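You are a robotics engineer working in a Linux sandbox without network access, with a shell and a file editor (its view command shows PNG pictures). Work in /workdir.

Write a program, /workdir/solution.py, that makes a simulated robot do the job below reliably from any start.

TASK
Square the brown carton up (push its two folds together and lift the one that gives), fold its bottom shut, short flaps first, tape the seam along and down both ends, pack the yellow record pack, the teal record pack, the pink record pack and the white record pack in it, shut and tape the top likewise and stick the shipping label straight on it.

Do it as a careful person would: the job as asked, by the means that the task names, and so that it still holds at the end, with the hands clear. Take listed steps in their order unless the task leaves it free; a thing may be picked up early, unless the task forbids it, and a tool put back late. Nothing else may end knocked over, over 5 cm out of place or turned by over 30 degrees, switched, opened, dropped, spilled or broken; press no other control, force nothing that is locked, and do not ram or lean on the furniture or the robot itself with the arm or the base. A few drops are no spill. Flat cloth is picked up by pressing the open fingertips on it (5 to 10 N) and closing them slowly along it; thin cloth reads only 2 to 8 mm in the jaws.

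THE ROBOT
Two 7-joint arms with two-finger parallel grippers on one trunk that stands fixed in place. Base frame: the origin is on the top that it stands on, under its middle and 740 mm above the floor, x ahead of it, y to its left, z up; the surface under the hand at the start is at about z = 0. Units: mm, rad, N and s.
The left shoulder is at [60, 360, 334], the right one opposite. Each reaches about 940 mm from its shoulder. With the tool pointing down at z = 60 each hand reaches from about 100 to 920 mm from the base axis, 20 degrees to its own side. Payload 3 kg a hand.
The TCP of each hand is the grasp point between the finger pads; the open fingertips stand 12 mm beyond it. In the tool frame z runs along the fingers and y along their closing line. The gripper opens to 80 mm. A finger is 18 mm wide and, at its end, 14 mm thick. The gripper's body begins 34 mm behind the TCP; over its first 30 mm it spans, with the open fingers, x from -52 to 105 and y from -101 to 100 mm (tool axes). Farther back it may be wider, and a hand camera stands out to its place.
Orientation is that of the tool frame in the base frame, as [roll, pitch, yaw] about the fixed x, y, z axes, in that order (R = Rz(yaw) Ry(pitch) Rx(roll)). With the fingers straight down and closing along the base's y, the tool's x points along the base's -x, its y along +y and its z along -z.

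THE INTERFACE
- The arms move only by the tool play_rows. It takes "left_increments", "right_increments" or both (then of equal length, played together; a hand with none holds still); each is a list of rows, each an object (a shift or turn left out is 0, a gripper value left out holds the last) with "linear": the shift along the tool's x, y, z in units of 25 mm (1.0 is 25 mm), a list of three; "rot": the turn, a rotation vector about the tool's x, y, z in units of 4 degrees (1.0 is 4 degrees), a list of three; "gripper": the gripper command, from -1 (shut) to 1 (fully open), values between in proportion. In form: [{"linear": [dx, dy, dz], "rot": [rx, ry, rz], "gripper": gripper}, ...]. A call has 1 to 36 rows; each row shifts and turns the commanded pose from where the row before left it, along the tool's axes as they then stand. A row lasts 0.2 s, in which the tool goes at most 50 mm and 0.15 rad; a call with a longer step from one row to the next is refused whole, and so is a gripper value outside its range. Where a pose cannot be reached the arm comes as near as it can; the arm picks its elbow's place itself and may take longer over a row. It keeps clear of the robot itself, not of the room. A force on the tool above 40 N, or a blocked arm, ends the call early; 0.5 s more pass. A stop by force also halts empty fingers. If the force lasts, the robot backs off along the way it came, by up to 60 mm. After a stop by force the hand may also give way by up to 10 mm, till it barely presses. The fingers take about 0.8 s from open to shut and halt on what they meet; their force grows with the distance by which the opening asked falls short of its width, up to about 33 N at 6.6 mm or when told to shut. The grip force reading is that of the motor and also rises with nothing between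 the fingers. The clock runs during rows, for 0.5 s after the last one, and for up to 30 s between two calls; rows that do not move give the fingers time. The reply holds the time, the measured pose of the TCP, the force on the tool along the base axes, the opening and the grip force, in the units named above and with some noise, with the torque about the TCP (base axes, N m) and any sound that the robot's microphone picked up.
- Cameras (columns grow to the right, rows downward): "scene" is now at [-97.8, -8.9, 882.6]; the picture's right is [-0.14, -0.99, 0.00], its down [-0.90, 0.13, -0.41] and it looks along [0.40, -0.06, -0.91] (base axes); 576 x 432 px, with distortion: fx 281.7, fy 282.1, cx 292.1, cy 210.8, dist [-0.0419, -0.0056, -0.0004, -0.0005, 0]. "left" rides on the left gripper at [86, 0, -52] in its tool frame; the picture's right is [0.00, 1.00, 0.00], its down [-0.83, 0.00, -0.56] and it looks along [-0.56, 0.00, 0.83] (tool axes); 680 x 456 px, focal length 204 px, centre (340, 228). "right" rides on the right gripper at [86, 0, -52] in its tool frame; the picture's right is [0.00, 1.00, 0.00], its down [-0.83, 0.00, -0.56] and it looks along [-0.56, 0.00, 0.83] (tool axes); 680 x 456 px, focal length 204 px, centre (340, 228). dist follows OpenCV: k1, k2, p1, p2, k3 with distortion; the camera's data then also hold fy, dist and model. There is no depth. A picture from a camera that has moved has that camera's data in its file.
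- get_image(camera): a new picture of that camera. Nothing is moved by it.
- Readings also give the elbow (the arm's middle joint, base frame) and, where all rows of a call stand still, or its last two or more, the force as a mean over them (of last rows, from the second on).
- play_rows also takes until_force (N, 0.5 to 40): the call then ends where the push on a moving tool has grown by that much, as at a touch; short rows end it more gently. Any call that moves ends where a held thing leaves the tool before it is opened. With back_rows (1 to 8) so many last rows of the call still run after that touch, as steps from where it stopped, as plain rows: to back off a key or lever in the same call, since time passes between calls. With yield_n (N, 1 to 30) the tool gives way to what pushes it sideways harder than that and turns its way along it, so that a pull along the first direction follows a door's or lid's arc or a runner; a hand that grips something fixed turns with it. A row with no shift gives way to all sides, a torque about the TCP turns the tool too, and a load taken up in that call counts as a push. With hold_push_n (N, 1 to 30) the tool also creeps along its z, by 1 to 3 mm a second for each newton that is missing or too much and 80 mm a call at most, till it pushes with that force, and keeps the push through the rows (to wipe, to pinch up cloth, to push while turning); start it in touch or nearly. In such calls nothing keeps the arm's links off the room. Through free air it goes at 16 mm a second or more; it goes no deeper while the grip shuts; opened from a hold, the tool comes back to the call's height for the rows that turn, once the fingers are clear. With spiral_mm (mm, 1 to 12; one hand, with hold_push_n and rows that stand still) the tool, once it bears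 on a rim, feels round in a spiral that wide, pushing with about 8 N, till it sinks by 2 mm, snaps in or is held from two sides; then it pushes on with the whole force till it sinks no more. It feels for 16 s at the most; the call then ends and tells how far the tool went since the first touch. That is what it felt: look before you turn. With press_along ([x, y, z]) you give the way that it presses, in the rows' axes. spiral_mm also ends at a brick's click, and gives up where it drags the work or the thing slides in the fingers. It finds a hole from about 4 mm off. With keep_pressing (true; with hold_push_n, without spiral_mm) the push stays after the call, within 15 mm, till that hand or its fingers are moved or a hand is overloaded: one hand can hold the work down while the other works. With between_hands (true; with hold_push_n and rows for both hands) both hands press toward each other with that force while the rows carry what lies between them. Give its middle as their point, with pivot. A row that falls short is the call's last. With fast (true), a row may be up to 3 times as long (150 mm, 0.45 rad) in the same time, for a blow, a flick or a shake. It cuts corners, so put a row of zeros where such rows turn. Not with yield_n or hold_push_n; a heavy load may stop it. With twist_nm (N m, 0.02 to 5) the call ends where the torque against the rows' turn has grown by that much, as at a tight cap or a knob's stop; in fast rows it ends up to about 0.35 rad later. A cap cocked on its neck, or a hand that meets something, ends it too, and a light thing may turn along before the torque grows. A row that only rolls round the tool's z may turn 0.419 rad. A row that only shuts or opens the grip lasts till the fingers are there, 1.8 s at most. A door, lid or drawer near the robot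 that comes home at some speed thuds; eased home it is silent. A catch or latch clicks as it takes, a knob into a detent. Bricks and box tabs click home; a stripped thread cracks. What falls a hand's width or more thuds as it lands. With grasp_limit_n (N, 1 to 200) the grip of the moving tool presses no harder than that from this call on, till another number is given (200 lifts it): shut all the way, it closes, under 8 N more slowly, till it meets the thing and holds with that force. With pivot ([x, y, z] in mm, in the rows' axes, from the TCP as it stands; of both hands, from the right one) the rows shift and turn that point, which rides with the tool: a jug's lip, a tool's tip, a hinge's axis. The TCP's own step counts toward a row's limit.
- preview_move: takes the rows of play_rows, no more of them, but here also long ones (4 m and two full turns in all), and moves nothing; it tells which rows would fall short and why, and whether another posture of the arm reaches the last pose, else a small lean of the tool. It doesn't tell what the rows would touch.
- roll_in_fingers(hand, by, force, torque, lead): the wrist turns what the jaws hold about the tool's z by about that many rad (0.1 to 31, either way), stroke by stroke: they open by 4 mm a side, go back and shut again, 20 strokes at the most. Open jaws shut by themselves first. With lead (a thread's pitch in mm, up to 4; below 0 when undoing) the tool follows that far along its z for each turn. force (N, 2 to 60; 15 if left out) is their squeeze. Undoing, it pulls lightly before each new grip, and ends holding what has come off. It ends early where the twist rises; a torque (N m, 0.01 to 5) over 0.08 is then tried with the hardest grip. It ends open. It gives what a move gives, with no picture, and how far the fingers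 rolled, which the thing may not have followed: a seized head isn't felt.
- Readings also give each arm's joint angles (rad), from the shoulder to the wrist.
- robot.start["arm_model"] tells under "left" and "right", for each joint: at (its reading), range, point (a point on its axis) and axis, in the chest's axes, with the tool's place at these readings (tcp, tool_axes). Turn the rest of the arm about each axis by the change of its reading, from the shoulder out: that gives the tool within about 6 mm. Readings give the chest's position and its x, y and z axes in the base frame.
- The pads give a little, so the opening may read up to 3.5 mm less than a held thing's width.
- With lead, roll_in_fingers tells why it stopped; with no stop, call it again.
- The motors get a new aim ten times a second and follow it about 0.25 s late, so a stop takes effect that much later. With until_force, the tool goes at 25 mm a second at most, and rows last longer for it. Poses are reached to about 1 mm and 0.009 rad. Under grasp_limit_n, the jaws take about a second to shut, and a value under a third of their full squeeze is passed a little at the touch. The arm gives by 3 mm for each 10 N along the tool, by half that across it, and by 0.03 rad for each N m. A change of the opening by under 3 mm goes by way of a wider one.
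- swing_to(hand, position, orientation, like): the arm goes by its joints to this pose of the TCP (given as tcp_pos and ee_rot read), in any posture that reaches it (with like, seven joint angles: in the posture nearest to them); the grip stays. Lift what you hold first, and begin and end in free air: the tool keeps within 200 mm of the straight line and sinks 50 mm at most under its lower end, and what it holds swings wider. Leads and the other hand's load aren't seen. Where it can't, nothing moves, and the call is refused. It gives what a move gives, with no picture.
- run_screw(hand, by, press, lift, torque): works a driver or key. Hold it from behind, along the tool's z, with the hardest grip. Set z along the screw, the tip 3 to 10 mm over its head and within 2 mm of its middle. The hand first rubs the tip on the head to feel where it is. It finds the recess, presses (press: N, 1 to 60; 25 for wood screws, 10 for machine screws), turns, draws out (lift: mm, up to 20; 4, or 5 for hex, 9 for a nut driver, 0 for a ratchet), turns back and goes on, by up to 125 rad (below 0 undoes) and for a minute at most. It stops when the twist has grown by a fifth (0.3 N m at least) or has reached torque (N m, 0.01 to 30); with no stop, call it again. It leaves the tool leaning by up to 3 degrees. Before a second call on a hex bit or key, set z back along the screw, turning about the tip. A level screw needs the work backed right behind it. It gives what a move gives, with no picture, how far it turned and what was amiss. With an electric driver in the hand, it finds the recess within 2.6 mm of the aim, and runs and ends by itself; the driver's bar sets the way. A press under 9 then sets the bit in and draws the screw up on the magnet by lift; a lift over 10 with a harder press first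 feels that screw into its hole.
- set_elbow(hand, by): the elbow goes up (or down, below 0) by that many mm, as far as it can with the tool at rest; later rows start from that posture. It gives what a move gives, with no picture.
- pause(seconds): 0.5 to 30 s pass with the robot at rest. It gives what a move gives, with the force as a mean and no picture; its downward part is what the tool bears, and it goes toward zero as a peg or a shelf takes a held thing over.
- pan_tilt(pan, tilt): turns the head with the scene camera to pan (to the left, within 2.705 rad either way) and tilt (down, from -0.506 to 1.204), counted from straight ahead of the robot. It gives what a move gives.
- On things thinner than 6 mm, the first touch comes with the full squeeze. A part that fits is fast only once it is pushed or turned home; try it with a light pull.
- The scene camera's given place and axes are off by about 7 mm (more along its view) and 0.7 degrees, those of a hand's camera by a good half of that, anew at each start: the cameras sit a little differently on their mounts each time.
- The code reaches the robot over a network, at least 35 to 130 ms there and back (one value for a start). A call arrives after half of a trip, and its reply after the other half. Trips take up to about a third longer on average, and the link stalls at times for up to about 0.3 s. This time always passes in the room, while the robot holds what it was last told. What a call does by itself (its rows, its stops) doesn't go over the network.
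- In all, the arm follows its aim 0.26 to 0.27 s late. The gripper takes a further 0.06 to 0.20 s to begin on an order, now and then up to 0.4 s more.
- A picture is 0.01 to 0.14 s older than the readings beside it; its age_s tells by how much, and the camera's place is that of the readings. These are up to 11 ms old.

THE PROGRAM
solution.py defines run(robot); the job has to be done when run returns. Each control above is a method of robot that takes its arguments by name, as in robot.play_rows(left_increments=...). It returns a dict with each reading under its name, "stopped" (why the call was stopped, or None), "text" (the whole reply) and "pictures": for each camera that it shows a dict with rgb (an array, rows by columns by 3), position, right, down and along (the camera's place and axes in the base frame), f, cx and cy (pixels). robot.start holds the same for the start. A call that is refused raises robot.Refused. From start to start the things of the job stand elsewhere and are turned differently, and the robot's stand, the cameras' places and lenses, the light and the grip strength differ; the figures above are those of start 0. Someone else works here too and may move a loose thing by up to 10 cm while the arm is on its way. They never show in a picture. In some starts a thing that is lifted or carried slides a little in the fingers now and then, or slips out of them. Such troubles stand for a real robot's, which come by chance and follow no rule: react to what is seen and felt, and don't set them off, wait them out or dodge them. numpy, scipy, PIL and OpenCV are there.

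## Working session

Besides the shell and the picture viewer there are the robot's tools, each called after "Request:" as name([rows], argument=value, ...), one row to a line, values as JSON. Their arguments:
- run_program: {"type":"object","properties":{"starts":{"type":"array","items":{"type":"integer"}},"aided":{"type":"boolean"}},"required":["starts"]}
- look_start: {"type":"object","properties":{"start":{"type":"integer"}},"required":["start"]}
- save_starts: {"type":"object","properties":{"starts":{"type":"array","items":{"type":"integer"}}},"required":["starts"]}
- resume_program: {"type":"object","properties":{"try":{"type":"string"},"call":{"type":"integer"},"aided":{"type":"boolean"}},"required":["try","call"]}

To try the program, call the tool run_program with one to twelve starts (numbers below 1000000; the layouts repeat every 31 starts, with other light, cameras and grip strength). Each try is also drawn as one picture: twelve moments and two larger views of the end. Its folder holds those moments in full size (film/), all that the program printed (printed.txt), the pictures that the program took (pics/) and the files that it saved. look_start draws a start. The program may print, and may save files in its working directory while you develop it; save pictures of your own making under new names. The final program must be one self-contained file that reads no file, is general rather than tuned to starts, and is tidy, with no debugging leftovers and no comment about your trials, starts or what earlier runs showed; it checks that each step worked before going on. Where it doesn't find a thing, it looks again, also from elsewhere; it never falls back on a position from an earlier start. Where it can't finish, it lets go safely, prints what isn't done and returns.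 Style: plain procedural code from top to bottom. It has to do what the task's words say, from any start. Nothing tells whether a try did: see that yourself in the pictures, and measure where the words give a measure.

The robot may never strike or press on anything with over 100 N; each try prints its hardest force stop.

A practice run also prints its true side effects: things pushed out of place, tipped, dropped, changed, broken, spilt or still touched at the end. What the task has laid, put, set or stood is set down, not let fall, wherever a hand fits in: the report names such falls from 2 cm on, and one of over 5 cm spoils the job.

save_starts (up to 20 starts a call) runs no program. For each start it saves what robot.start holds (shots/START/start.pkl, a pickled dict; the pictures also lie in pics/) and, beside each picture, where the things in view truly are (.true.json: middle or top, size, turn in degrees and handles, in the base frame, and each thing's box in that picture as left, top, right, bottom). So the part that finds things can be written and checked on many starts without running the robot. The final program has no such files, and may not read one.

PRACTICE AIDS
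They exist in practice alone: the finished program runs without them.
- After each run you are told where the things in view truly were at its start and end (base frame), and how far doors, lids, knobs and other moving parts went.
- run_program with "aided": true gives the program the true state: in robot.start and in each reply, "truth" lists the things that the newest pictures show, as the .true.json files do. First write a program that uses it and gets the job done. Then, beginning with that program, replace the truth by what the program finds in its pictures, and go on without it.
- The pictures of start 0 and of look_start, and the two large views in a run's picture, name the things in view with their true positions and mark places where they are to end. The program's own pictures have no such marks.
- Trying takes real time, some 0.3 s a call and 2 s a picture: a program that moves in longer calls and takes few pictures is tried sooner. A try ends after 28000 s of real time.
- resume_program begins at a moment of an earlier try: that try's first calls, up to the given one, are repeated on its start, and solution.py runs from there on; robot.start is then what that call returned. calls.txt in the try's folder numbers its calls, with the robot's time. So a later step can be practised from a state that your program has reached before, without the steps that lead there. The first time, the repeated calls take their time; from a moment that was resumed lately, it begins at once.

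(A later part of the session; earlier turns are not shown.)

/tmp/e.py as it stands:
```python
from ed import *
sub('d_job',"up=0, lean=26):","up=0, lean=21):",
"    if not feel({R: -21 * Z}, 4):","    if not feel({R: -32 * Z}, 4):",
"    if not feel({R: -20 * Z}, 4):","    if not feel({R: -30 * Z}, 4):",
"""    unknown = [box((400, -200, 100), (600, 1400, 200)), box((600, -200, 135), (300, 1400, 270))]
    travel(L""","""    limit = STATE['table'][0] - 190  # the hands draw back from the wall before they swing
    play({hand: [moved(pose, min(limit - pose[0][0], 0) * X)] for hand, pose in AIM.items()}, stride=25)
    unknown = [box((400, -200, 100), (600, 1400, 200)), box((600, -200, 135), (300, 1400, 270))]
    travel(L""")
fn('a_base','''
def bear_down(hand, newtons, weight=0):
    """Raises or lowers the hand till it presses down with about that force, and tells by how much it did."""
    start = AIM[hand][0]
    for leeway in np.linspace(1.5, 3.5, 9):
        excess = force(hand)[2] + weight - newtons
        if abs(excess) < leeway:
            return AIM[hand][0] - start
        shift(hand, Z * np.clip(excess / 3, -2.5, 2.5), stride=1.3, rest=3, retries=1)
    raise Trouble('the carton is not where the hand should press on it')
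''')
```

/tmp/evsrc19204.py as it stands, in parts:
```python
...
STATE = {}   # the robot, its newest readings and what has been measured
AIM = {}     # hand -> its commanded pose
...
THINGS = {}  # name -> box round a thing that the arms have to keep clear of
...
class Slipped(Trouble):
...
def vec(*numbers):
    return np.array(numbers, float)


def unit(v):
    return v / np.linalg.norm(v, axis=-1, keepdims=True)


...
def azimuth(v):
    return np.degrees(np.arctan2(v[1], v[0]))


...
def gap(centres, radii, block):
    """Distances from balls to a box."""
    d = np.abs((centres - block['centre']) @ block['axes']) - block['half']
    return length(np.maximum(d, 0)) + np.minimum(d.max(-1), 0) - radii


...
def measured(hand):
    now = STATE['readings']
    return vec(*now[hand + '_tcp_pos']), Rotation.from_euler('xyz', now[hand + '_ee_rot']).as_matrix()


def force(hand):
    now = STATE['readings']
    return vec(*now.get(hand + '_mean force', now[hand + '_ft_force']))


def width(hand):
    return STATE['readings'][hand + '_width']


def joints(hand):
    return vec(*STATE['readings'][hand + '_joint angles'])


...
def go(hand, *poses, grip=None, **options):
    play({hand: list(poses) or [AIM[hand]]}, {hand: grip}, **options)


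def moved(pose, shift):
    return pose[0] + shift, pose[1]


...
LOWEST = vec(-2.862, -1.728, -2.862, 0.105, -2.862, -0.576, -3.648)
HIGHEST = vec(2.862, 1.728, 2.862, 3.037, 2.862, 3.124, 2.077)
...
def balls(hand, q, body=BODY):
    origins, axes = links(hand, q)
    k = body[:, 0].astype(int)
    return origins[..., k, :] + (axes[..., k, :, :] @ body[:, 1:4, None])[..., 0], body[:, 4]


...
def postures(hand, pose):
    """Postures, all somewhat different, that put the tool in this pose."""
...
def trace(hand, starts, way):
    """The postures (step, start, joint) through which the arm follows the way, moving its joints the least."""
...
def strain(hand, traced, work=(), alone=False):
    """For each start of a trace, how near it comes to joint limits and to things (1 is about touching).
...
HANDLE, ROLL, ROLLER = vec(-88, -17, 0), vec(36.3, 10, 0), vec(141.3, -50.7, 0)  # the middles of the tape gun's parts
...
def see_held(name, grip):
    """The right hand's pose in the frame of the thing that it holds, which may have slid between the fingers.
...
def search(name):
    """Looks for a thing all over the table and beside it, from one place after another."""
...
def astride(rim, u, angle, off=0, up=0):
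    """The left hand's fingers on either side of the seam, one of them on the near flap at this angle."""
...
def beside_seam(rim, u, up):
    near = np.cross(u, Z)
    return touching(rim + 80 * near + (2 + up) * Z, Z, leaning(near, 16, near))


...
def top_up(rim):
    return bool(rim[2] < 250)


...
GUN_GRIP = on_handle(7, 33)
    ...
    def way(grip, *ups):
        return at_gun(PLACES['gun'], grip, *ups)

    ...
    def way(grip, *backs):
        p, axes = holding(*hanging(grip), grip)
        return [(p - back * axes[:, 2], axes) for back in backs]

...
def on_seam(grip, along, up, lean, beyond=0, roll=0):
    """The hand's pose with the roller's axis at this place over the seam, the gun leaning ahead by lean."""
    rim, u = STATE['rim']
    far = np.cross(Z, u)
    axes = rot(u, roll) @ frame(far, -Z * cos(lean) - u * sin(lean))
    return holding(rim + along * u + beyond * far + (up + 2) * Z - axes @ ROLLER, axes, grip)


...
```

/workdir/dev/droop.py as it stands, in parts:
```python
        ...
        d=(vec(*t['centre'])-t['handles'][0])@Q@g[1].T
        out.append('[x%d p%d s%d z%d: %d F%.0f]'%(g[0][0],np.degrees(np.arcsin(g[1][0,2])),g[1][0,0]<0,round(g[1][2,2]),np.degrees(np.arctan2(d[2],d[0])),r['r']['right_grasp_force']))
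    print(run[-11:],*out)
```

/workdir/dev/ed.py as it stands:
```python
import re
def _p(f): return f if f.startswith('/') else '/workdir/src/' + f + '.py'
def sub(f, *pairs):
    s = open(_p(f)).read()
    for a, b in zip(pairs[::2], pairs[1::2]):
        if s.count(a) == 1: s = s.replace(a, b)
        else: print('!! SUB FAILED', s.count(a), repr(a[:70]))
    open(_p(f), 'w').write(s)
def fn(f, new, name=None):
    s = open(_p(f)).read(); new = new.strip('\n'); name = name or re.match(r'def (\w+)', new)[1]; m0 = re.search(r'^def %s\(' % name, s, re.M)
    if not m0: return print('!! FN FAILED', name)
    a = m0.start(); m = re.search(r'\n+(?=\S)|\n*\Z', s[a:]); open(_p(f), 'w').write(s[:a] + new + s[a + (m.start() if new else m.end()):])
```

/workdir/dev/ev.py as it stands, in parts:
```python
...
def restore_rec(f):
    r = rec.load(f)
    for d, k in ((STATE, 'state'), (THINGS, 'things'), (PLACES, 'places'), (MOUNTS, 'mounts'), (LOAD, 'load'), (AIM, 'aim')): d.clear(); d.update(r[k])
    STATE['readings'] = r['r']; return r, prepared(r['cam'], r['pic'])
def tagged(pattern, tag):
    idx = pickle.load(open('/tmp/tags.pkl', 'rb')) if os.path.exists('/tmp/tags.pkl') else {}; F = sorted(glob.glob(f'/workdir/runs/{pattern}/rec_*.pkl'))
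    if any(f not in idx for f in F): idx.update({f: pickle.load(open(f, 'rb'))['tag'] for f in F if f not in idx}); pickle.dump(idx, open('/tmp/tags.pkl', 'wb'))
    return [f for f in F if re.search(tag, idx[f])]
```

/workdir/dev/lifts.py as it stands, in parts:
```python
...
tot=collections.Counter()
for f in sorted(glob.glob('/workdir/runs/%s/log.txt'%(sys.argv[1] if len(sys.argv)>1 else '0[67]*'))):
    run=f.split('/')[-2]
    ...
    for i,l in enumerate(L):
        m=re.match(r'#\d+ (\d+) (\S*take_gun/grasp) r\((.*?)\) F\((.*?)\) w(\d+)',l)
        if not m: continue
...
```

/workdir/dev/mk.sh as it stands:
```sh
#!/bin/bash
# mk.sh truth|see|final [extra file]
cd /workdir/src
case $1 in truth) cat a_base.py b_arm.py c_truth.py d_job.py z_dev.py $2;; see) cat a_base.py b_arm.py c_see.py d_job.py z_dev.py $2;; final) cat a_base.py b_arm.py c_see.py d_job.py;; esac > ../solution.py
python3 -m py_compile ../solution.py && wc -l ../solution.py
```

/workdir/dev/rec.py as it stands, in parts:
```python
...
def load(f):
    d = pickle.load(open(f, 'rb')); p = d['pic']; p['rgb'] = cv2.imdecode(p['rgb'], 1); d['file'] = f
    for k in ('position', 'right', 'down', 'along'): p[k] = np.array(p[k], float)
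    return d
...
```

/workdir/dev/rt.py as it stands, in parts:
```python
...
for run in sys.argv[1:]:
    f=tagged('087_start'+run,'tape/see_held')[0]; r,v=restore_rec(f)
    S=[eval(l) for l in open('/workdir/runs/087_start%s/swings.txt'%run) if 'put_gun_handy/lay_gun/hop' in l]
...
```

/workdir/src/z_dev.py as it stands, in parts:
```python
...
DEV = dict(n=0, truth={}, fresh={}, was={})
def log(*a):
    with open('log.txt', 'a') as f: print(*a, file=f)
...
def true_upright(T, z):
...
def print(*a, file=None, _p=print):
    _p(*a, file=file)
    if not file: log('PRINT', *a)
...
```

View /tmp/m.png

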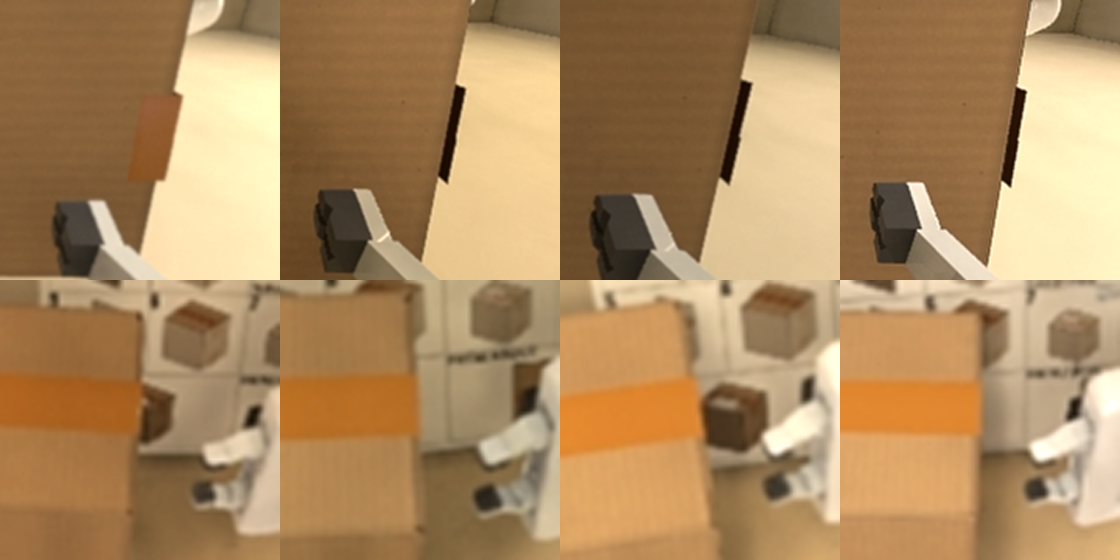

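```bash
cd /workdir/dev; export OMP_NUM_THREADS=1; cat > tf.py <<'E'
"""tf.py PATTERNS: grip force and press forces per taping"""
from ev import *
out=[]
for d in sorted(sum((glob.glob('/workdir/runs/'+p) for p in sys.argv[1:]),[])):
    run=d.split('/')[-1]; Ls=open(d+'/log.txt').read().split('\n')
    for f in tagged(run,'tape/see_held'):
        r=pickle.load(open(f,'rb')); n=int(f[-7:-4])
        T=[l for l in Ls if re.match(r'#\d+ \d+ (attempt/)?tape r\(',l) and n<int(l[1:].split()[0])<n+30]
        if len(T)<6: continue
        F=lambda k:[int(v) for v in re.search(r'F\((.*?)\)',T[k])[1].split(',')]
        w=lambda k:re.search(r' w(\d+)',T[k])[1]; rip=lambda k:'r'*T[k].count('rip')+'S'*T[k].count('snap')
        out.append((r['r']['right_grasp_force'],'%s%s L%d %s T%d,%d %s R%d w%s %s'%(run.replace('_start',':'),'bt'[top_up(r['state']['rim'][0])],F(1)[1],rip(2),F(3)[2]+4,F(4)[2]+4,rip(4),-F(5)[1],w(5),rip(5))))
print('\n'.join(' | '.join('%.0f %-38s'%o for o in sorted(out)[k::32]) for k in range(32)))
E
python tf.py '07[058]*' '087*'
```

```text
22 075:137t L4 rr T7,5 rrr R3 w22         | 33 075:125b L5 rrr T9,4 rrrr R1 w22 rr    | 44 087:200b L6 rrr T6,5 rrr R5 w22 rr    
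22 075:137b L4 rr T5,3 rrr R3 w23         | 33 075:125t L6 rr T6,5 rrr R4 w22 rr      | 44 078:164b L4 rrr T7,1 rrr R4 w22 rrS   
22 078:161t L4 rr T8,5 rrrr R4 w23        | 33 075:136t L6 rr T7,3 rrr R3 w22 rr      | 44 078:164t L5 rr T5,4 rrr R5 w22 rrr    
22 078:161b L3 rrS T8,6 rrr R2 w23        | 34 075:145b L5 rrr T7,5 rrr R5 w22 rr     | 44 075:140b L5 rr T8,6 rrrr R4 w22 rr    
23 075:143t L5 rrr T10,4 rrrr R4 w22      | 34 087:193t L6 rr T8,4 rrr R4 w22 rr      | 44 075:140t L5 rrr T7,6 rrr R6 w22 rr    
23 075:143b L4 rr T6,5 rrr R2 w22         | 34 075:136b L6 rrrr T7,6 rrr R3 w22 rr    | 45 078:159t L5 rrr T9,4 rrr R5 w22 rrr   
23 075:144b L4 rr T11,2 rrr R2 w22 r      | 34 087:206t L5 rrr T9,4 rrr R4 w22 rr     | 45 078:159b L5 rr T8,3 rrrr R5 w22 rr    
24 075:144t L4 rr T6,4 rrrr R4 w22        | 34 075:145t L5 rrr T9,5 rrr R5 w22 rr    
24 087:204t L5 rrr T7,6 rrrr R2 w22 r     | 34 087:193b L5 rrr T8,4 rrr R4 w22 rr    
24 087:204b L4 rrr T7,4 rrr R2 w22 rr     | 34 087:206b L5 rrr T8,5 rrr R3 w22 r     
25 087:187b L5 rrr T8,4 rrr R2 w22 rr     | 34 075:138b L5 rr T9,4 rrrr R4 w22 rr    
25 087:202b L4 rr T7,3 rrr R4 w22 rr      | 35 075:133b L5 rrr T10,2 rrr R5 w22 rrr  
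25 087:202t L5 rr T11,4 rr R2 w23 rrrS    | 35 075:133t L4 rrr T7,4 rrr R4 w22 rr    
25 087:187t L5 rrr T7,4 rrrr R2 w22 r     | 35 075:138t L5 rrr T5,7 rrr R4 w22 rr    
25 087:209t L4 rr T8,5 rrrr R3 w22 rr     | 35 087:205t L6 rrr T8,6 rrr R5 w22 rr    
25 087:209b L5 rrr T13,3 rrr R2 w22 rS    | 35 087:205b L5 rrr T11,6 rrrr R4 w22 rr  
26 075:146b L4 rrr T7,4 rrrr R3 w22 rr    | 36 078:163b L5 rrr T8,2 rrr R4 w22 rrrS  
26 087:198t L4 rrr T9,4 rrrr R3 w22 r     | 36 078:163t L4 rrr T9,5 rrr R3 w22 rr    
26 087:198b L5 rr T9,3 rrrr R3 w22 r      | 36 075:131t L6 rrr T8,5 rrrr R6 w22 rr   
26 075:146t L5 rr T8,3 rrr R3 w23 rr      | 37 075:131b L5 rrr T7,4 rrr R5 w22 rr    
27 078:160t L4 rr T9,3 rrr R4 w22 rrr     | 38 087:207t L5 rrr T7,5 rrr R6 w22 rr    
27 078:160b L4 rrr T10,4 rrr R2 w22 rr    | 38 078:157b L6 rr T8,5 rrr R3 w22 rr     
28 078:165b L5 rrr T6,4 rrr R4 w22 rr     | 38 087:207b L5 rr T8,5 rrrr R5 w22 rr    
28 078:165t L4 rrr T6,4 rrr R4 w22 rr     | 40 078:172b L5 rrr T8,6 rrrr R4 w22 rr   
32 078:166b L5 rrr T7,2 rrr R5 w22 rrS    | 40 078:172t L5 rr T6,4 rrrr R6 w22 rr    
32 078:170t L5 rrr T8,4 rrrr R4 w22 rr    | 41 078:158b L6 rr T6,5 rrr R2 w22 r      
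32 087:199b L5 rrr T8,6 rrrr R3 w22 rr    | 41 078:158t L6 rrr T7,4 rrr R3 w22 rrr   
32 078:166t L5 rrr T9,5 rrr R5 w22 rr     | 41 078:155t L6 rr T7,4 rrr R4 w22 rr     
32 087:199t L5 rrr T7,4 rrr R3 w22 rr     | 41 078:155b L5 rrr T9,4 rrr R6 w22 rr    
33 078:170b L5 rrr T10,3 rrr R5 w22 rr    | 42 087:208t L5 rr T8,6 rrrr R4 w22 rr    
33 075:142t L6 rr T7,4 rrrS R3 w22 rr     | 43 087:208b L6 rr T9,5 rrrr R4 w22 rr    
33 075:142b L4 rr T10,4 rrr R4 w22 rr     | 44 087:200t L5 rr T8,7 rrrr R6 w22 rr    
```

```bash
cd /workdir/dev; export OMP_NUM_THREADS=1; cat mkres.py; cat > t1.py <<'E'
from ev import *
f=tagged('075_start137','tape/see_held')[0]; r=pickle.load(open(f,'rb')); print(f, r['known']['red tape gun'], list(r['known']), r['state'].keys())
print(tagged('078_start161','tape/see_held'))
E
python t1.py; sed -n '/^def see_held/,/^def see_label/p' ../src/c_see.py | head -40
```

```text
"""mkres.py RUN N file: builds solution.py that restores the state of the last look before call N and runs experiment() from file"""
import sys,glob,pickle,base64,zlib,os
run,n,f=sys.argv[1],int(sys.argv[2]),sys.argv[3]
r=pickle.load(open([x for x in sorted(glob.glob(f'/workdir/runs/{run}/rec_*.pkl')) if int(x[-7:-4])<=n][-1],'rb'))
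blob=base64.b64encode(zlib.compress(pickle.dumps({k:r[k] for k in ('state','things','places','mounts','load','aim')})))
open('/tmp/extra.py','w').write(f'''
import base64,zlib
def run(robot):
    r=pickle.loads(zlib.decompress(base64.b64decode({blob!r})))
    for d, k in ((STATE, 'state'), (THINGS, 'things'), (PLACES, 'places'), (MOUNTS, 'mounts'), (LOAD, 'load'), (AIM, 'aim')): d.update(r[k])
    STATE.update(robot=robot, readings=robot.start); DEV['n']={n}
    if 'left_tcp_pos' not in robot.start: command('pause', seconds=0.5)
    try: experiment(robot)
    except Exception: log(traceback.format_exc()[-900:])
    look(SCENE)
'''+open(f).read())
os.system('/workdir/dev/mk.sh see /tmp/extra.py')
/workdir/runs/075_start137/rec_217.pkl {'name': 'red tape gun', 'centre': [327.0, 238.0, 383.0], 'size': [307.0, 125.0, 58.0], 'yaw': 67.0, 'tilt': 89, 'foot_top_z': [227.0, 539.0], 'handles': [[324.0, 217.0, 476.0]]} ['yellow record pack', 'brown carton inside', 'teal record pack', 'pink record pack', 'white record pack', 'shipping label', 'leaflet', 'brown carton back top flap', 'brown carton left top flap', 'brown carton front top flap', 'brown carton back wall', 'brown carton left wall', 'label feeder', 'brown carton left bottom flap', 'brown carton back bottom flap', 'red tape gun', 'brown carton right top flap', 'brown carton right wall', 'brown carton front bottom flap', 'brown carton', 'brown carton right bottom flap'] dict_keys([('left', 'table colour'), ('right', 'table colour'), ('scene', 'table colour'), 'table', 'gun place', 'lying', 'rim', 'flaps', 'held'])
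['/workdir/runs/078_start161/rec_215.pkl', '/workdir/runs/078_start161/rec_423.pkl']
def see_held(name, grip):
    """The right hand's pose in the frame of the thing that it holds, which may have slid between the fingers.

    Little shows of a pack, so it counts as turned only where that fits the picture clearly better.
    """
    (p, axes), back, views = measured(R), (-grip[0], np.eye(3)), look(R)
    shape = moved_shape(SHAPES[name][:4], back)
    along, margin = (1, 0.08) if name in PACKS else (12, 0)
    slid, swung = (locate(name, lambda: shape, views, (p, axes @ grip[1].T), vec(along, 12, turn), leeway=5,
                          plane=axes @ rot(X, 90), spreads=(along / 4, 3, turn / 3)) for turn in (1, 18))
    origin, turned = (swung if swung['share'] > slid['share'] + margin else slid)['pose']
    return grip[0] + (p - origin) @ turned, turned.T @ axes


def see_label(views, middle, free, held):
```

```bash
cd /workdir/dev; export OMP_NUM_THREADS=1; cat > tx.py <<'E'
G={}
def st(*stages,stride=4,rest=3,**k):
    go(R,*[moved(on_seam(G['grip'],*s),G.get('off',0)) for s in stages],stride=stride,rest=rest,retries=1,**k); tell(stages[-1])
def tell(s=''):
    r=STATE['readings']; rim,u=STATE['rim']; far=np.cross(Z,u); t=DEV['fresh'].get('red tape gun'); p,A=measured(R); B=A@G['grip'][1].T
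    ro=p+B@(ROLLER-G['grip'][0])-rim; x=''
    if t: d=(vec(*t['centre'])-p)@B+G['grip'][0]; x='gun%s'%d.round()
    c=true_upright(DEV['fresh'],rim[2]); y='' if c is None else 'box%.0f,%.0f,%.0f'%((c[0]-rim)@u,(c[0]-rim)@far,azimuth(c[1])-azimuth(u))
    log('TX',s,'roller %.1f %.1f'%(ro@u,ro[2]-2),'F %.1f %.1f %.1f'%(force(R)@u,force(R)@far,force(R)[2]+4.3),'M %.2f'%(vec(*r['right_wrist_torque'])@far),'w%.1f'%width(R),x,y,r.get('heard',''))
E
cat tx.py > /tmp/e.py; cat >> /tmp/e.py <<'E'
def experiment(robot):
    G['grip']=see_held(*STATE['held']); rim,u=STATE['rim']
    st((-128,-60,2),stride=8)
    for a in (-119,-116,-113,-110): st((a,-60,2),stride=2)
    for h in (-45,-30,-15,-3,5): st((-110,h,2))
    st((-107,10,2),(-97,10,2),(-88,9,0))
    go(L, astride(rim, u, 90, 12), beside_seam(rim, u, 12), stride=10); go(L, beside_seam(rim, u, -2), stride=2, rest=2, retries=1); bear_down(L, 10)
    st((-20,8,22),stride=10); st((70,7,51),stride=10); st((105,7,51),stride=10)
    for s in ((113,7),(122,5),(126,-2),(124,-10),(120,-11),(116,-12),(116,-24),(116,-36)): st((*s,51))
    for s in ((112,-36),(112,-48),(108,-48),(108,-60),(108,-72),(108,-100)): st((*s,51))
E
python mkres.py 078_start161 215 /tmp/e.py
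```

```text
2320 ../solution.py
```

Request:
resume_program(try="078_start161", call=215, aided=true)

```text
start 161: the program ran to its end; ended at 503 s after 34 calls; force stops 0; side effects: ds carton front bottom is still touched; ds gun is still touched; picture: runs/088_start161/film.png
truly, at the start (base frame, mm): brown carton middle [234.0, -125.0, 2.0], turned -85.0 degrees; yellow record pack middle [145.0, 133.0, 92.0], turned -105.0 degrees; brown carton inside top [137.0, -134.0, 94.0], turned -85.0 degrees; teal record pack middle [223.0, 159.0, 92.0], turned -92.0 degrees; pink record pack middle [312.0, 145.0, 92.0], turned -79.0 degrees; white record pack middle [398.0, 167.0, 92.0], turned -86.0 degrees; shipping label middle [395.0, -479.0, 75.0], turned -91.0 degrees; leaflet middle [538.0, -122.0, 133.0], turned -89.0 degrees; brown carton back top flap middle [398.0, -291.0, 12.0], turned to -0.0 degrees (shut 90.0, open 0.0); label feeder middle [421.0, -480.0, 38.0], turned -91.0 degrees; brown carton front top flap middle [382.0, -112.0, 2.0], turned to 0.0 degrees (shut 90.0, open 0.0); brown carton left top flap middle [377.0, -98.0, 9.0], turned to 0.0 degrees (shut 90.0, open 0.0)
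truly, at the end (base frame, mm): brown carton middle [230.0, 64.0, 194.0], turned -87.0 degrees; yellow record pack middle [333.0, -750.0, 92.0], turned 90.0 degrees; teal record pack middle [393.0, -748.0, 92.0], turned 90.0 degrees; pink record pack middle [457.0, -748.0, 92.0], turned 90.0 degrees; white record pack middle [516.0, -749.0, 92.0], turned -90.0 degrees; shipping label middle [395.0, -479.0, 75.0], turned -91.0 degrees; brown carton front bottom flap middle [275.0, 66.0, 297.0], turned to 89.9 degrees (shut 90.0, open 0.0); red tape gun middle [297.0, -130.0, 326.0], turned 84.0 degrees; brown carton right bottom flap middle [324.0, 7.0, 293.0], turned to 89.7 degrees (shut 90.0, open 0.0); brown carton back bottom flap middle [367.0, 71.0, 297.0], turned to 89.9 degrees (shut 90.0, open 0.0); brown carton left wall middle [316.0, 175.0, 194.0], turned to 89.7 degrees (shut 90.0, open 0.0); brown carton right wall middle [327.0, -38.0, 194.0], turned to 89.7 degrees (shut 90.0, open 0.0); brown carton back wall middle [413.0, 73.0, 194.0], turned to 90.3 degrees (shut 90.0, open 0.0); brown carton front top flap middle [233.0, 64.0, 45.0], turned to 3.8 degrees (shut 90.0, open 0.0); brown carton left top flap middle [316.0, 175.0, 49.0], turned to 0.2 degrees (shut 90.0, open 0.0); brown carton back top flap middle [412.0, 73.0, 45.0], turned to 1.4 degrees (shut 90.0, open 0.0)
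truly, parts that move: brown carton back top flap turns from 90 (shut) to 0 (open) degrees: -0 at the start, -0.2 to 4 on the way, 1.4 at the end; brown carton front top flap turns from 90 (shut) to 0 (open) degrees: 0 at the start, 0 to 3.8 on the way, 3.8 at the end; brown carton left top flap turns from 90 (shut) to 0 (open) degrees: 0 at the start, 0 to 0.2 on the way, 0.2 at the end; brown carton back wall turns from 90 (shut) to 0 (open) degrees: 178 at the start, 46.6 to 178 on the way, 90.3 at the end; brown carton left wall turns from 90 (shut) to 0 (open) degrees: 2 at the start, 2 to 133.4 on the way, 89.7 at the end; brown carton left bottom flap turns from 90 (shut) to 0 (open) degrees: 0 at the start, 0 to 93.5 on the way, 89.7 at the end; brown carton front bottom flap turns from 90 (shut) to 0 (open) degrees: 0 at the start, -0.6 to 90.3 on the way, 89.9 at the end; brown carton back bottom flap turns from 90 (shut) to 0 (open) degrees: 0 at the start, -0.6 to 90.3 on the way, 89.9 at the end
```

```bash
cd /workdir; d=$(ls -d runs/* | tail -1); echo $d; grep -E "^TX|STOP|Error|Trouble" $d/log.txt | cut -c1-170
```

```text
runs/088_start161
TX (-128, -60, 2) roller -128.5 -58.8 F 0.2 0.1 0.1 M -0.11 w22.1 gun[0. 0. 0.] box2,2,-0 
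TX (-119, -60, 2) roller -120.0 -59.6 F -0.1 -0.0 -0.1 M -0.10 w22.1 gun[ 0. -0.  0.] box2,2,-0 
TX (-116, -60, 2) roller -118.1 -59.7 F -1.5 -0.3 -0.1 M 0.21 w22.2 gun[1. 1. 0.] box2,2,-0 
TX (-113, -60, 2) roller -117.8 -59.5 F -2.9 -0.3 0.1 M 0.46 w22.2 gun[0. 0. 1.] box2,2,-0 
TX (-110, -60, 2) roller -115.6 -59.4 F -3.9 0.2 0.1 M 0.64 w22.0 gun[ 1.  1. -0.] box2,1,-0 rip
TX (-110, -45, 2) roller -115.4 -44.6 F -3.6 0.1 -0.2 M 0.55 w22.0 gun[0. 1. 0.] box2,1,-0 
TX (-110, -30, 2) roller -115.3 -30.0 F -3.6 0.2 -0.2 M 0.53 w22.0 gun[-0.  0.  0.] box2,1,-0 
TX (-110, -15, 2) roller -115.1 -14.8 F -3.6 0.4 0.0 M 0.55 w22.0 gun[ 0.  0. -0.] box2,1,-0 
TX (-110, -3, 2) roller -114.8 -3.2 F -3.0 0.2 0.8 M 0.53 w22.0 gun[-0.  1.  0.] box2,1,-0 
TX (-110, 5, 2) roller -110.3 5.9 F -0.7 0.1 2.5 M 0.02 w22.0 gun[1. 1. 0.] box2,1,-0 
TX (-88, 9, 0) roller -88.0 12.3 F -1.0 0.5 8.1 M -0.18 w22.0 gun[ 1. -0.  1.] box2,1,-0 snap, rip
TX (-20, 8, 22) roller -21.5 11.4 F -0.7 -0.1 8.5 M 0.37 w22.0 gun[1. 1. 0.] box3,1,-1 rip, rip
TX (70, 7, 51) roller 69.4 8.7 F -0.2 -0.1 4.9 M 0.48 w22.0 gun[ 1.  1. -1.] box3,1,-1 rip, rip, rip
TX (105, 7, 51) roller 104.1 8.6 F -0.0 0.0 6.1 M 0.48 w22.0 gun[ 0.  1. -1.] box3,1,-1 rip
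TX (113, 7, 51) roller 116.0 5.4 F 1.8 -0.0 2.9 M -0.30 w21.8 gun[ 0.  0. -1.] box3,1,-1 
TX (122, 5, 51) roller 124.8 2.9 F 0.2 0.4 0.2 M -0.24 w21.8 gun[ 1. -0. -1.] box3,1,-1 
TX (126, -2, 51) roller 126.2 -1.7 F -0.1 -0.0 0.3 M -0.29 w21.8 gun[-0.  1. -0.] box3,1,-0 
TX (124, -10, 51) roller 124.6 -9.8 F -0.1 0.0 0.4 M -0.26 w21.8 gun[ 1.  0. -1.] box3,1,-0 
TX (120, -11, 51) roller 122.6 -11.9 F 2.4 -0.4 0.1 M -0.64 w21.8 gun[0. 0. 0.] box3,1,-0 
TX (116, -12, 51) roller 118.8 -12.9 F 3.3 -0.3 0.4 M -0.72 w22.4 gun[ 1. -1. -0.] box3,1,-0 
TX (116, -24, 51) roller 118.4 -25.1 F 2.7 0.0 0.4 M -0.73 w22.4 gun[ 1. -2. -0.] box3,1,-0 
TX (116, -36, 51) roller 118.0 -37.2 F 2.6 -0.1 0.1 M -0.67 w22.7 gun[ 2. -1. -1.] box3,1,-0 
TX (112, -36, 51) roller 115.8 -37.4 F 3.8 -0.5 0.5 M -0.77 w22.8 gun[ 2. -2. -1.] box3,1,-0 
TX (112, -48, 51) roller 115.1 -49.3 F 3.6 -0.1 0.4 M -0.81 w22.8 gun[ 2. -2. -1.] box3,1,-0 
TX (108, -48, 51) roller 112.1 -49.3 F 4.1 -0.1 0.4 M -0.83 w23.5 gun[ 3. -3.  0.] box3,1,-0 snap, rip
TX (108, -60, 51) roller 112.0 -61.4 F 3.7 -0.2 0.5 M -0.83 w23.8 gun[ 3. -3.  0.] box2,1,-0 
TX (108, -72, 51) roller 111.2 -72.3 F 5.9 0.2 2.2 M -0.59 w23.8 gun[ 2. -3. -1.] box2,1,-0 
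TX (108, -100, 51) roller 109.2 -98.9 F 6.3 1.1 2.3 M -0.29 w22.7 gun[ 2. -1. -0.] box-13,8,8 
```

```bash
cd /workdir/dev; export OMP_NUM_THREADS=1; cat > t1.py <<'E'
from ev import *
for run in sys.argv[1:]:
  for f in tagged('087_start'+run,'tape/see_held'):
    r,v=restore_rec(f); way=lambda *S:[on_seam(GUN_GRIP,*s) for s in S]; out=[]
    for ln in (51,68,76,84):
        lead = way((230, 53, 10, 135, 21), (-60, 53, 10, 135, 21), (-122, 38, 7, 40), (-142, 5, 5), (-140, -60, 2))
        whole = lead + way((-118, -60, 2), (-118, 10, 2), (-88, 10, 0),(70, 10, 35), (121, 10, ln), (121, -62, ln), (121, -62, 41), (170, 0, 45))
        T=trace(R,postures(R,lead[0]),whole); c=strain(R,T,alone=True); k=c.argmin(); q=T[:,k]; b=balls(R,q)
        T0=trace(R,joints(R),whole[4:])
        out.append('%d: %.2f/%.2f lim%.2f lf%d'%(ln,c[k],strain(R,T0,alone=True)[0],np.minimum(q-LOWEST,HIGHEST-q).min(),gap(*b,THINGS['leaflet']).min()))
    print(run,*out,sep=' | ')
E
python t1.py 187 193 198 & python t1.py 199 202 208; wait
```

```text
187 | 51: 0.18/0.17 lim0.18 lf175 | 68: 0.30/485.06 lim0.12 lf114 | 76: 0.34/51220.15 lim0.15 lf86 | 84: 1.04/5824945.40 lim0.10 lf65
187 | 51: 0.12/0.09 lim0.48 lf91 | 68: 0.12/0.14 lim0.39 lf47 | 76: 0.13/0.29 lim0.33 lf28 | 84: 0.22/0.81 lim0.28 lf7
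193 | 51: 0.17/0.09 lim0.46 lf162 | 68: 0.18/0.09 lim0.39 lf92 | 76: 0.18/0.09 lim0.38 lf58 | 84: 0.19/0.09 lim0.35 lf30
193 | 51: 0.12/0.08 lim0.42 lf73 | 68: 0.18/0.15 lim0.44 lf8 | 76: 80.73/80.71 lim0.33 lf-13 | 84: 118616.35/118616.29 lim0.20 lf-35
198 | 51: 0.15/0.11 lim0.54 lf164 | 68: 0.16/0.11 lim0.44 lf95 | 76: 0.16/0.11 lim0.38 lf61 | 84: 0.17/0.26 lim0.18 lf34
198 | 51: 0.12/0.09 lim0.51 lf78 | 68: 0.12/0.13 lim0.39 lf19 | 76: 1.50/1.65 lim0.33 lf0 | 84: 1871.33/1871.93 lim0.28 lf-22
199 | 51: 0.17/0.11 lim0.53 lf176 | 68: 0.17/0.11 lim0.47 lf121 | 76: 0.17/0.11 lim0.37 lf103 | 84: 0.18/0.11 lim0.24 lf90
199 | 51: 0.12/0.09 lim0.43 lf96 | 68: 0.12/0.09 lim0.47 lf64 | 76: 0.13/0.10 lim0.35 lf58 | 84: 0.21/0.15 lim0.18 lf51
202 | 51: 0.20/0.10 lim0.51 lf174 | 68: 0.20/0.10 lim0.44 lf113 | 76: 0.20/0.10 lim0.38 lf86 | 84: 0.21/0.10 lim0.24 lf65
202 | 51: 0.11/0.08 lim0.41 lf95 | 68: 0.12/0.09 lim0.45 lf51 | 76: 0.13/0.12 lim0.36 lf32 | 84: 0.23/0.21 lim0.17 lf12
208 | 51: 0.18/0.10 lim0.49 lf174 | 68: 0.18/0.10 lim0.42 lf111 | 76: 0.18/0.10 lim0.40 lf83 | 84: 0.19/0.10 lim0.33 lf60
208 | 51: 0.12/0.09 lim0.34 lf81 | 68: 0.12/0.12 lim0.41 lf25 | 76: 0.31/0.39 lim0.35 lf5 | 84: 256.81/257.23 lim0.28 lf-16
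```

```bash
cd /workdir/dev; export OMP_NUM_THREADS=1; cat >> tx.py <<'E'
def hp(stage,into,n,stride=4,rest=0):
    pose=on_seam(G['grip'],*stage); lever=(ROLLER-G['grip'][0])@G['grip'][1]
    d=(AIM[R][0]+AIM[R][1]@lever-pose[0]-pose[1]@lever)@into
    go(R,moved(pose,d*into),stride=stride,turn=.06,rest=rest,hold_push_n=n,press_along=unit(into@(AIM[R][1]+pose[1])).tolist()); tell(stage)
E
cat tx.py > /tmp/e.py; cat >> /tmp/e.py <<'E'
def experiment(robot):
    G['grip']=see_held(*STATE['held']); rim,u=STATE['rim']
    st((-128,-60,2),stride=8); st((-112,-60,2),stride=2)
    hp((-112,-60,2),u,5.5,rest=5); hp((-112,-60,2),u,5.5,rest=3)
    for h in (-45,-30,-15,-4): hp((-110,h,2),u,5.5)
    st((-109,5,2)); st((-106,10,2),(-97,10,2),(-88,9,0))
    go(L, astride(rim, u, 90, 12), beside_seam(rim, u, 12), stride=10); go(L, beside_seam(rim, u, -2), stride=2, rest=2, retries=1); bear_down(L, 12)
    hp((-88,9,0),-Z,3,rest=8)
    for a,l in ((-54,11),(-20,22),(20,32),(60,42),(85,48),(104,52)): hp((a,9,l),-Z,3,stride=8)
    st((113,7,52),(122,5,52),(126,0,60),(124,-9,68)); st((120,-10,68),stride=2)
    hp((120,-10,68),-u,5.5,rest=5)
    for h in (-25,-40,-50,-62): hp((120,h,68),-u,5.5)
    st((117,-62,51))
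    for l in (47,45,43,41): st((117,-62,l),stride=2)
    st((135,-60,45),(170,0,45),stride=15)
E
python mkres.py 078_start161 215 /tmp/e.py
```

```text
2329 ../solution.py
```

Request:
resume_program(try="078_start161", call=215, aided=true)

```text
start 161: the program ran to its end; ended at 511 s after 37 calls; force stops 0; side effects: ds carton front bottom is still touched; ds gun is still touched; picture: runs/089_start161/film.png
truly, at the start (base frame, mm): brown carton middle [234.0, -125.0, 2.0], turned -85.0 degrees; yellow record pack middle [145.0, 133.0, 92.0], turned -105.0 degrees; brown carton inside top [137.0, -134.0, 94.0], turned -85.0 degrees; teal record pack middle [223.0, 159.0, 92.0], turned -92.0 degrees; pink record pack middle [312.0, 145.0, 92.0], turned -79.0 degrees; white record pack middle [398.0, 167.0, 92.0], turned -86.0 degrees; shipping label middle [395.0, -479.0, 75.0], turned -91.0 degrees; leaflet middle [538.0, -122.0, 133.0], turned -89.0 degrees; brown carton back top flap middle [398.0, -291.0, 12.0], turned to -0.0 degrees (shut 90.0, open 0.0); label feeder middle [421.0, -480.0, 38.0], turned -91.0 degrees; brown carton front top flap middle [382.0, -112.0, 2.0], turned to 0.0 degrees (shut 90.0, open 0.0); brown carton left top flap middle [377.0, -98.0, 9.0], turned to 0.0 degrees (shut 90.0, open 0.0)
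truly, at the end (base frame, mm): brown carton middle [223.0, 63.0, 194.0], turned -95.0 degrees; yellow record pack middle [333.0, -750.0, 92.0], turned 90.0 degrees; brown carton inside top [314.0, 55.0, 291.0], turned -95.0 degrees; teal record pack middle [393.0, -748.0, 92.0], turned 90.0 degrees; pink record pack middle [457.0, -748.0, 92.0], turned 90.0 degrees; white record pack middle [516.0, -749.0, 92.0], turned -90.0 degrees; shipping label middle [395.0, -479.0, 75.0], turned -91.0 degrees; brown carton front bottom flap middle [268.0, 59.0, 297.0], turned to 89.9 degrees (shut 90.0, open 0.0); red tape gun middle [290.0, -175.0, 432.0], turned 84.0 degrees; brown carton right bottom flap middle [309.0, -6.0, 293.0], turned to 89.7 degrees (shut 90.0, open 0.0); brown carton back bottom flap middle [360.0, 51.0, 297.0], turned to 89.8 degrees (shut 90.0, open 0.0); brown carton right wall middle [305.0, -51.0, 194.0], turned to 89.7 degrees (shut 90.0, open 0.0); brown carton back wall middle [406.0, 47.0, 194.0], turned to 90.3 degrees (shut 90.0, open 0.0); brown carton front top flap middle [223.0, 63.0, 45.0], turned to 0.5 degrees (shut 90.0, open 0.0); leaflet middle [539.0, -122.0, 133.0], turned -89.0 degrees
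truly, parts that move: brown carton back top flap turns from 90 (shut) to 0 (open) degrees: -0 at the start, -0 to -0 on the way, -0 at the end; brown carton front top flap turns from 90 (shut) to 0 (open) degrees: 0 at the start, 0 to 0.6 on the way, 0.5 at the end; brown carton left top flap turns from 90 (shut) to 0 (open) degrees: 0 at the start, 0 to 0 on the way, 0 at the end; brown carton front bottom flap turns from 90 (shut) to 0 (open) degrees: 90 at the start, 89.9 to 90.3 on the way, 89.9 at the end; brown carton left bottom flap turns from 90 (shut) to 0 (open) degrees: 89.7 at the start, 89.7 to 90 on the way, 89.7 at the end; brown carton back bottom flap turns from 90 (shut) to 0 (open) degrees: 90 at the start, 89.8 to 90.3 on the way, 89.8 at the end; brown carton right bottom flap turns from 90 (shut) to 0 (open) degrees: 89.7 at the start, 89.7 to 90 on the way, 89.7 at the end; brown carton left wall turns from 90 (shut) to 0 (open) degrees: 89.7 at the start, 89.7 to 89.7 on the way, 89.7 at the end
```

```bash
cd /workdir; d=$(ls -d runs/* | tail -1); echo $d; grep -E "^TX|STOP|Error|Trouble" $d/log.txt | cut -c1-170
```

```text
runs/089_start161
TX (-128, -60, 2) roller -128.8 -59.4 F -0.1 -0.0 0.0 M -0.09 w21.8 gun[1. 0. 1.] box2,2,-0 
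TX (-112, -60, 2) roller -117.4 -59.4 F -2.9 0.1 0.2 M 0.48 w22.0 gun[1. 0. 1.] box2,2,-0 
TX (-112, -60, 2) roller -116.5 -59.5 F -3.4 -0.1 -0.1 M 0.58 w22.0 gun[-0.  1.  1.] box2,2,-0 
TX (-112, -60, 2) roller -115.8 -60.2 F -4.4 0.3 0.7 M 0.62 w22.0 gun[-0.  0.  0.] box2,2,-0 rip
TX (-110, -45, 2) roller -114.8 -46.4 F -4.3 -0.1 0.5 M 0.63 w22.0 gun[-0.  1.  0.] box2,2,-0 
TX (-110, -30, 2) roller -114.1 -30.7 F -3.9 -0.6 -0.7 M 0.65 w22.1 gun[0. 1. 1.] box2,2,-0 rip
TX (-110, -15, 2) roller -113.1 -15.4 F -3.3 -0.1 -0.2 M 0.58 w22.2 gun[-0.  1. -0.] box2,2,-0 rip
TX (-110, -4, 2) roller -112.3 -4.3 F -4.1 0.5 0.7 M 0.68 w22.3 gun[-0.  2.  0.] box2,2,-0 
TX (-109, 5, 2) roller -110.3 4.7 F -1.7 -0.1 2.2 M 0.21 w22.3 gun[0. 1. 0.] box2,2,-0 
TX (-88, 9, 0) roller -86.7 12.4 F -0.6 0.3 9.9 M -0.18 w22.2 gun[1. 0. 0.] box2,2,-0 rip
TX (-88, 9, 0) roller -86.3 12.7 F -0.3 -0.1 4.7 M -0.22 w22.2 gun[1. 1. 0.] box2,2,-0 
TX (-54, 9, 11) roller -55.0 12.7 F -0.5 -0.2 4.1 M -0.04 w22.2 gun[1. 0. 0.] box2,2,-0 rip, rip
TX (-20, 9, 22) roller -18.6 12.3 F -0.2 -0.6 3.4 M -0.07 w22.2 gun[0. 0. 0.] box2,2,-0 
TX (20, 9, 32) roller 18.3 12.2 F -0.8 -0.3 4.7 M 0.12 w22.2 gun[ 1. -0.  0.] box2,2,-0 rip, rip
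TX (60, 9, 42) roller 59.5 12.0 F 0.5 0.2 2.8 M -0.01 w22.2 gun[0. 1. 1.] box2,2,-0 rip
TX (85, 9, 48) roller 84.2 11.6 F -1.3 -0.8 4.3 M 0.30 w22.2 gun[ 0.  0. -0.] box2,2,-0 rip
TX (104, 9, 52) roller 103.4 11.6 F 0.3 0.9 3.9 M 0.22 w22.2 gun[ 1.  0. -0.] box2,2,-0 rip
TX (124, -9, 68) roller 124.9 -10.2 F -0.0 -0.0 0.2 M -0.32 w22.2 gun[1. 0. 0.] box2,2,-0 
TX (120, -10, 68) roller 122.4 -11.3 F 4.3 0.2 0.4 M -0.64 w22.2 gun[ 1. -0.  0.] box2,2,-0 rip
TX (120, -10, 68) roller 121.5 -11.8 F 4.0 0.2 0.4 M -0.68 w22.1 gun[ 0. -0.  0.] box2,2,0 
TX (120, -25, 68) roller 120.9 -26.0 F 3.5 -0.6 -0.5 M -0.64 w22.2 gun[ 1. -1.  0.] box1,2,0 rip
TX (120, -40, 68) roller 120.5 -42.2 F 3.2 -0.0 -0.1 M -0.65 w22.5 gun[ 1. -1.  0.] box1,2,0 rip
TX (120, -50, 68) roller 120.2 -51.0 F 4.0 -0.3 1.7 M -0.65 w22.5 gun[ 1. -1.  0.] box1,2,0 
TX (120, -62, 68) roller 119.4 -63.9 F 3.0 0.3 -0.1 M -0.60 w22.5 gun[ 1. -1.  0.] box1,2,0 
TX (117, -62, 51) roller 116.2 -62.2 F 0.5 0.0 0.4 M -0.34 w23.0 gun[ 1. -2.  0.] box1,2,0 
TX (117, -62, 47) roller 115.9 -62.2 F 1.8 -0.3 0.1 M -0.55 w23.0 gun[ 1. -2. -0.] box1,2,0 
TX (117, -62, 45) roller 115.8 -62.2 F 1.3 -0.0 0.4 M -0.44 w23.0 gun[ 2. -2. -0.] box1,2,0 
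TX (117, -62, 43) roller 116.5 -62.2 F 4.8 0.4 2.7 M -0.49 w23.0 gun[ 2. -2. -0.] box1,2,0 
TX (117, -62, 41) roller 118.9 -62.1 F 7.6 -0.0 3.8 M -0.71 w23.0 gun[ 2. -1.  0.] box1,3,0 
TX (170, 0, 45) roller 167.8 -0.3 F -0.1 -0.2 0.5 M -0.28 w22.6 gun[ 2. -1.  0.] box1,2,0 
```

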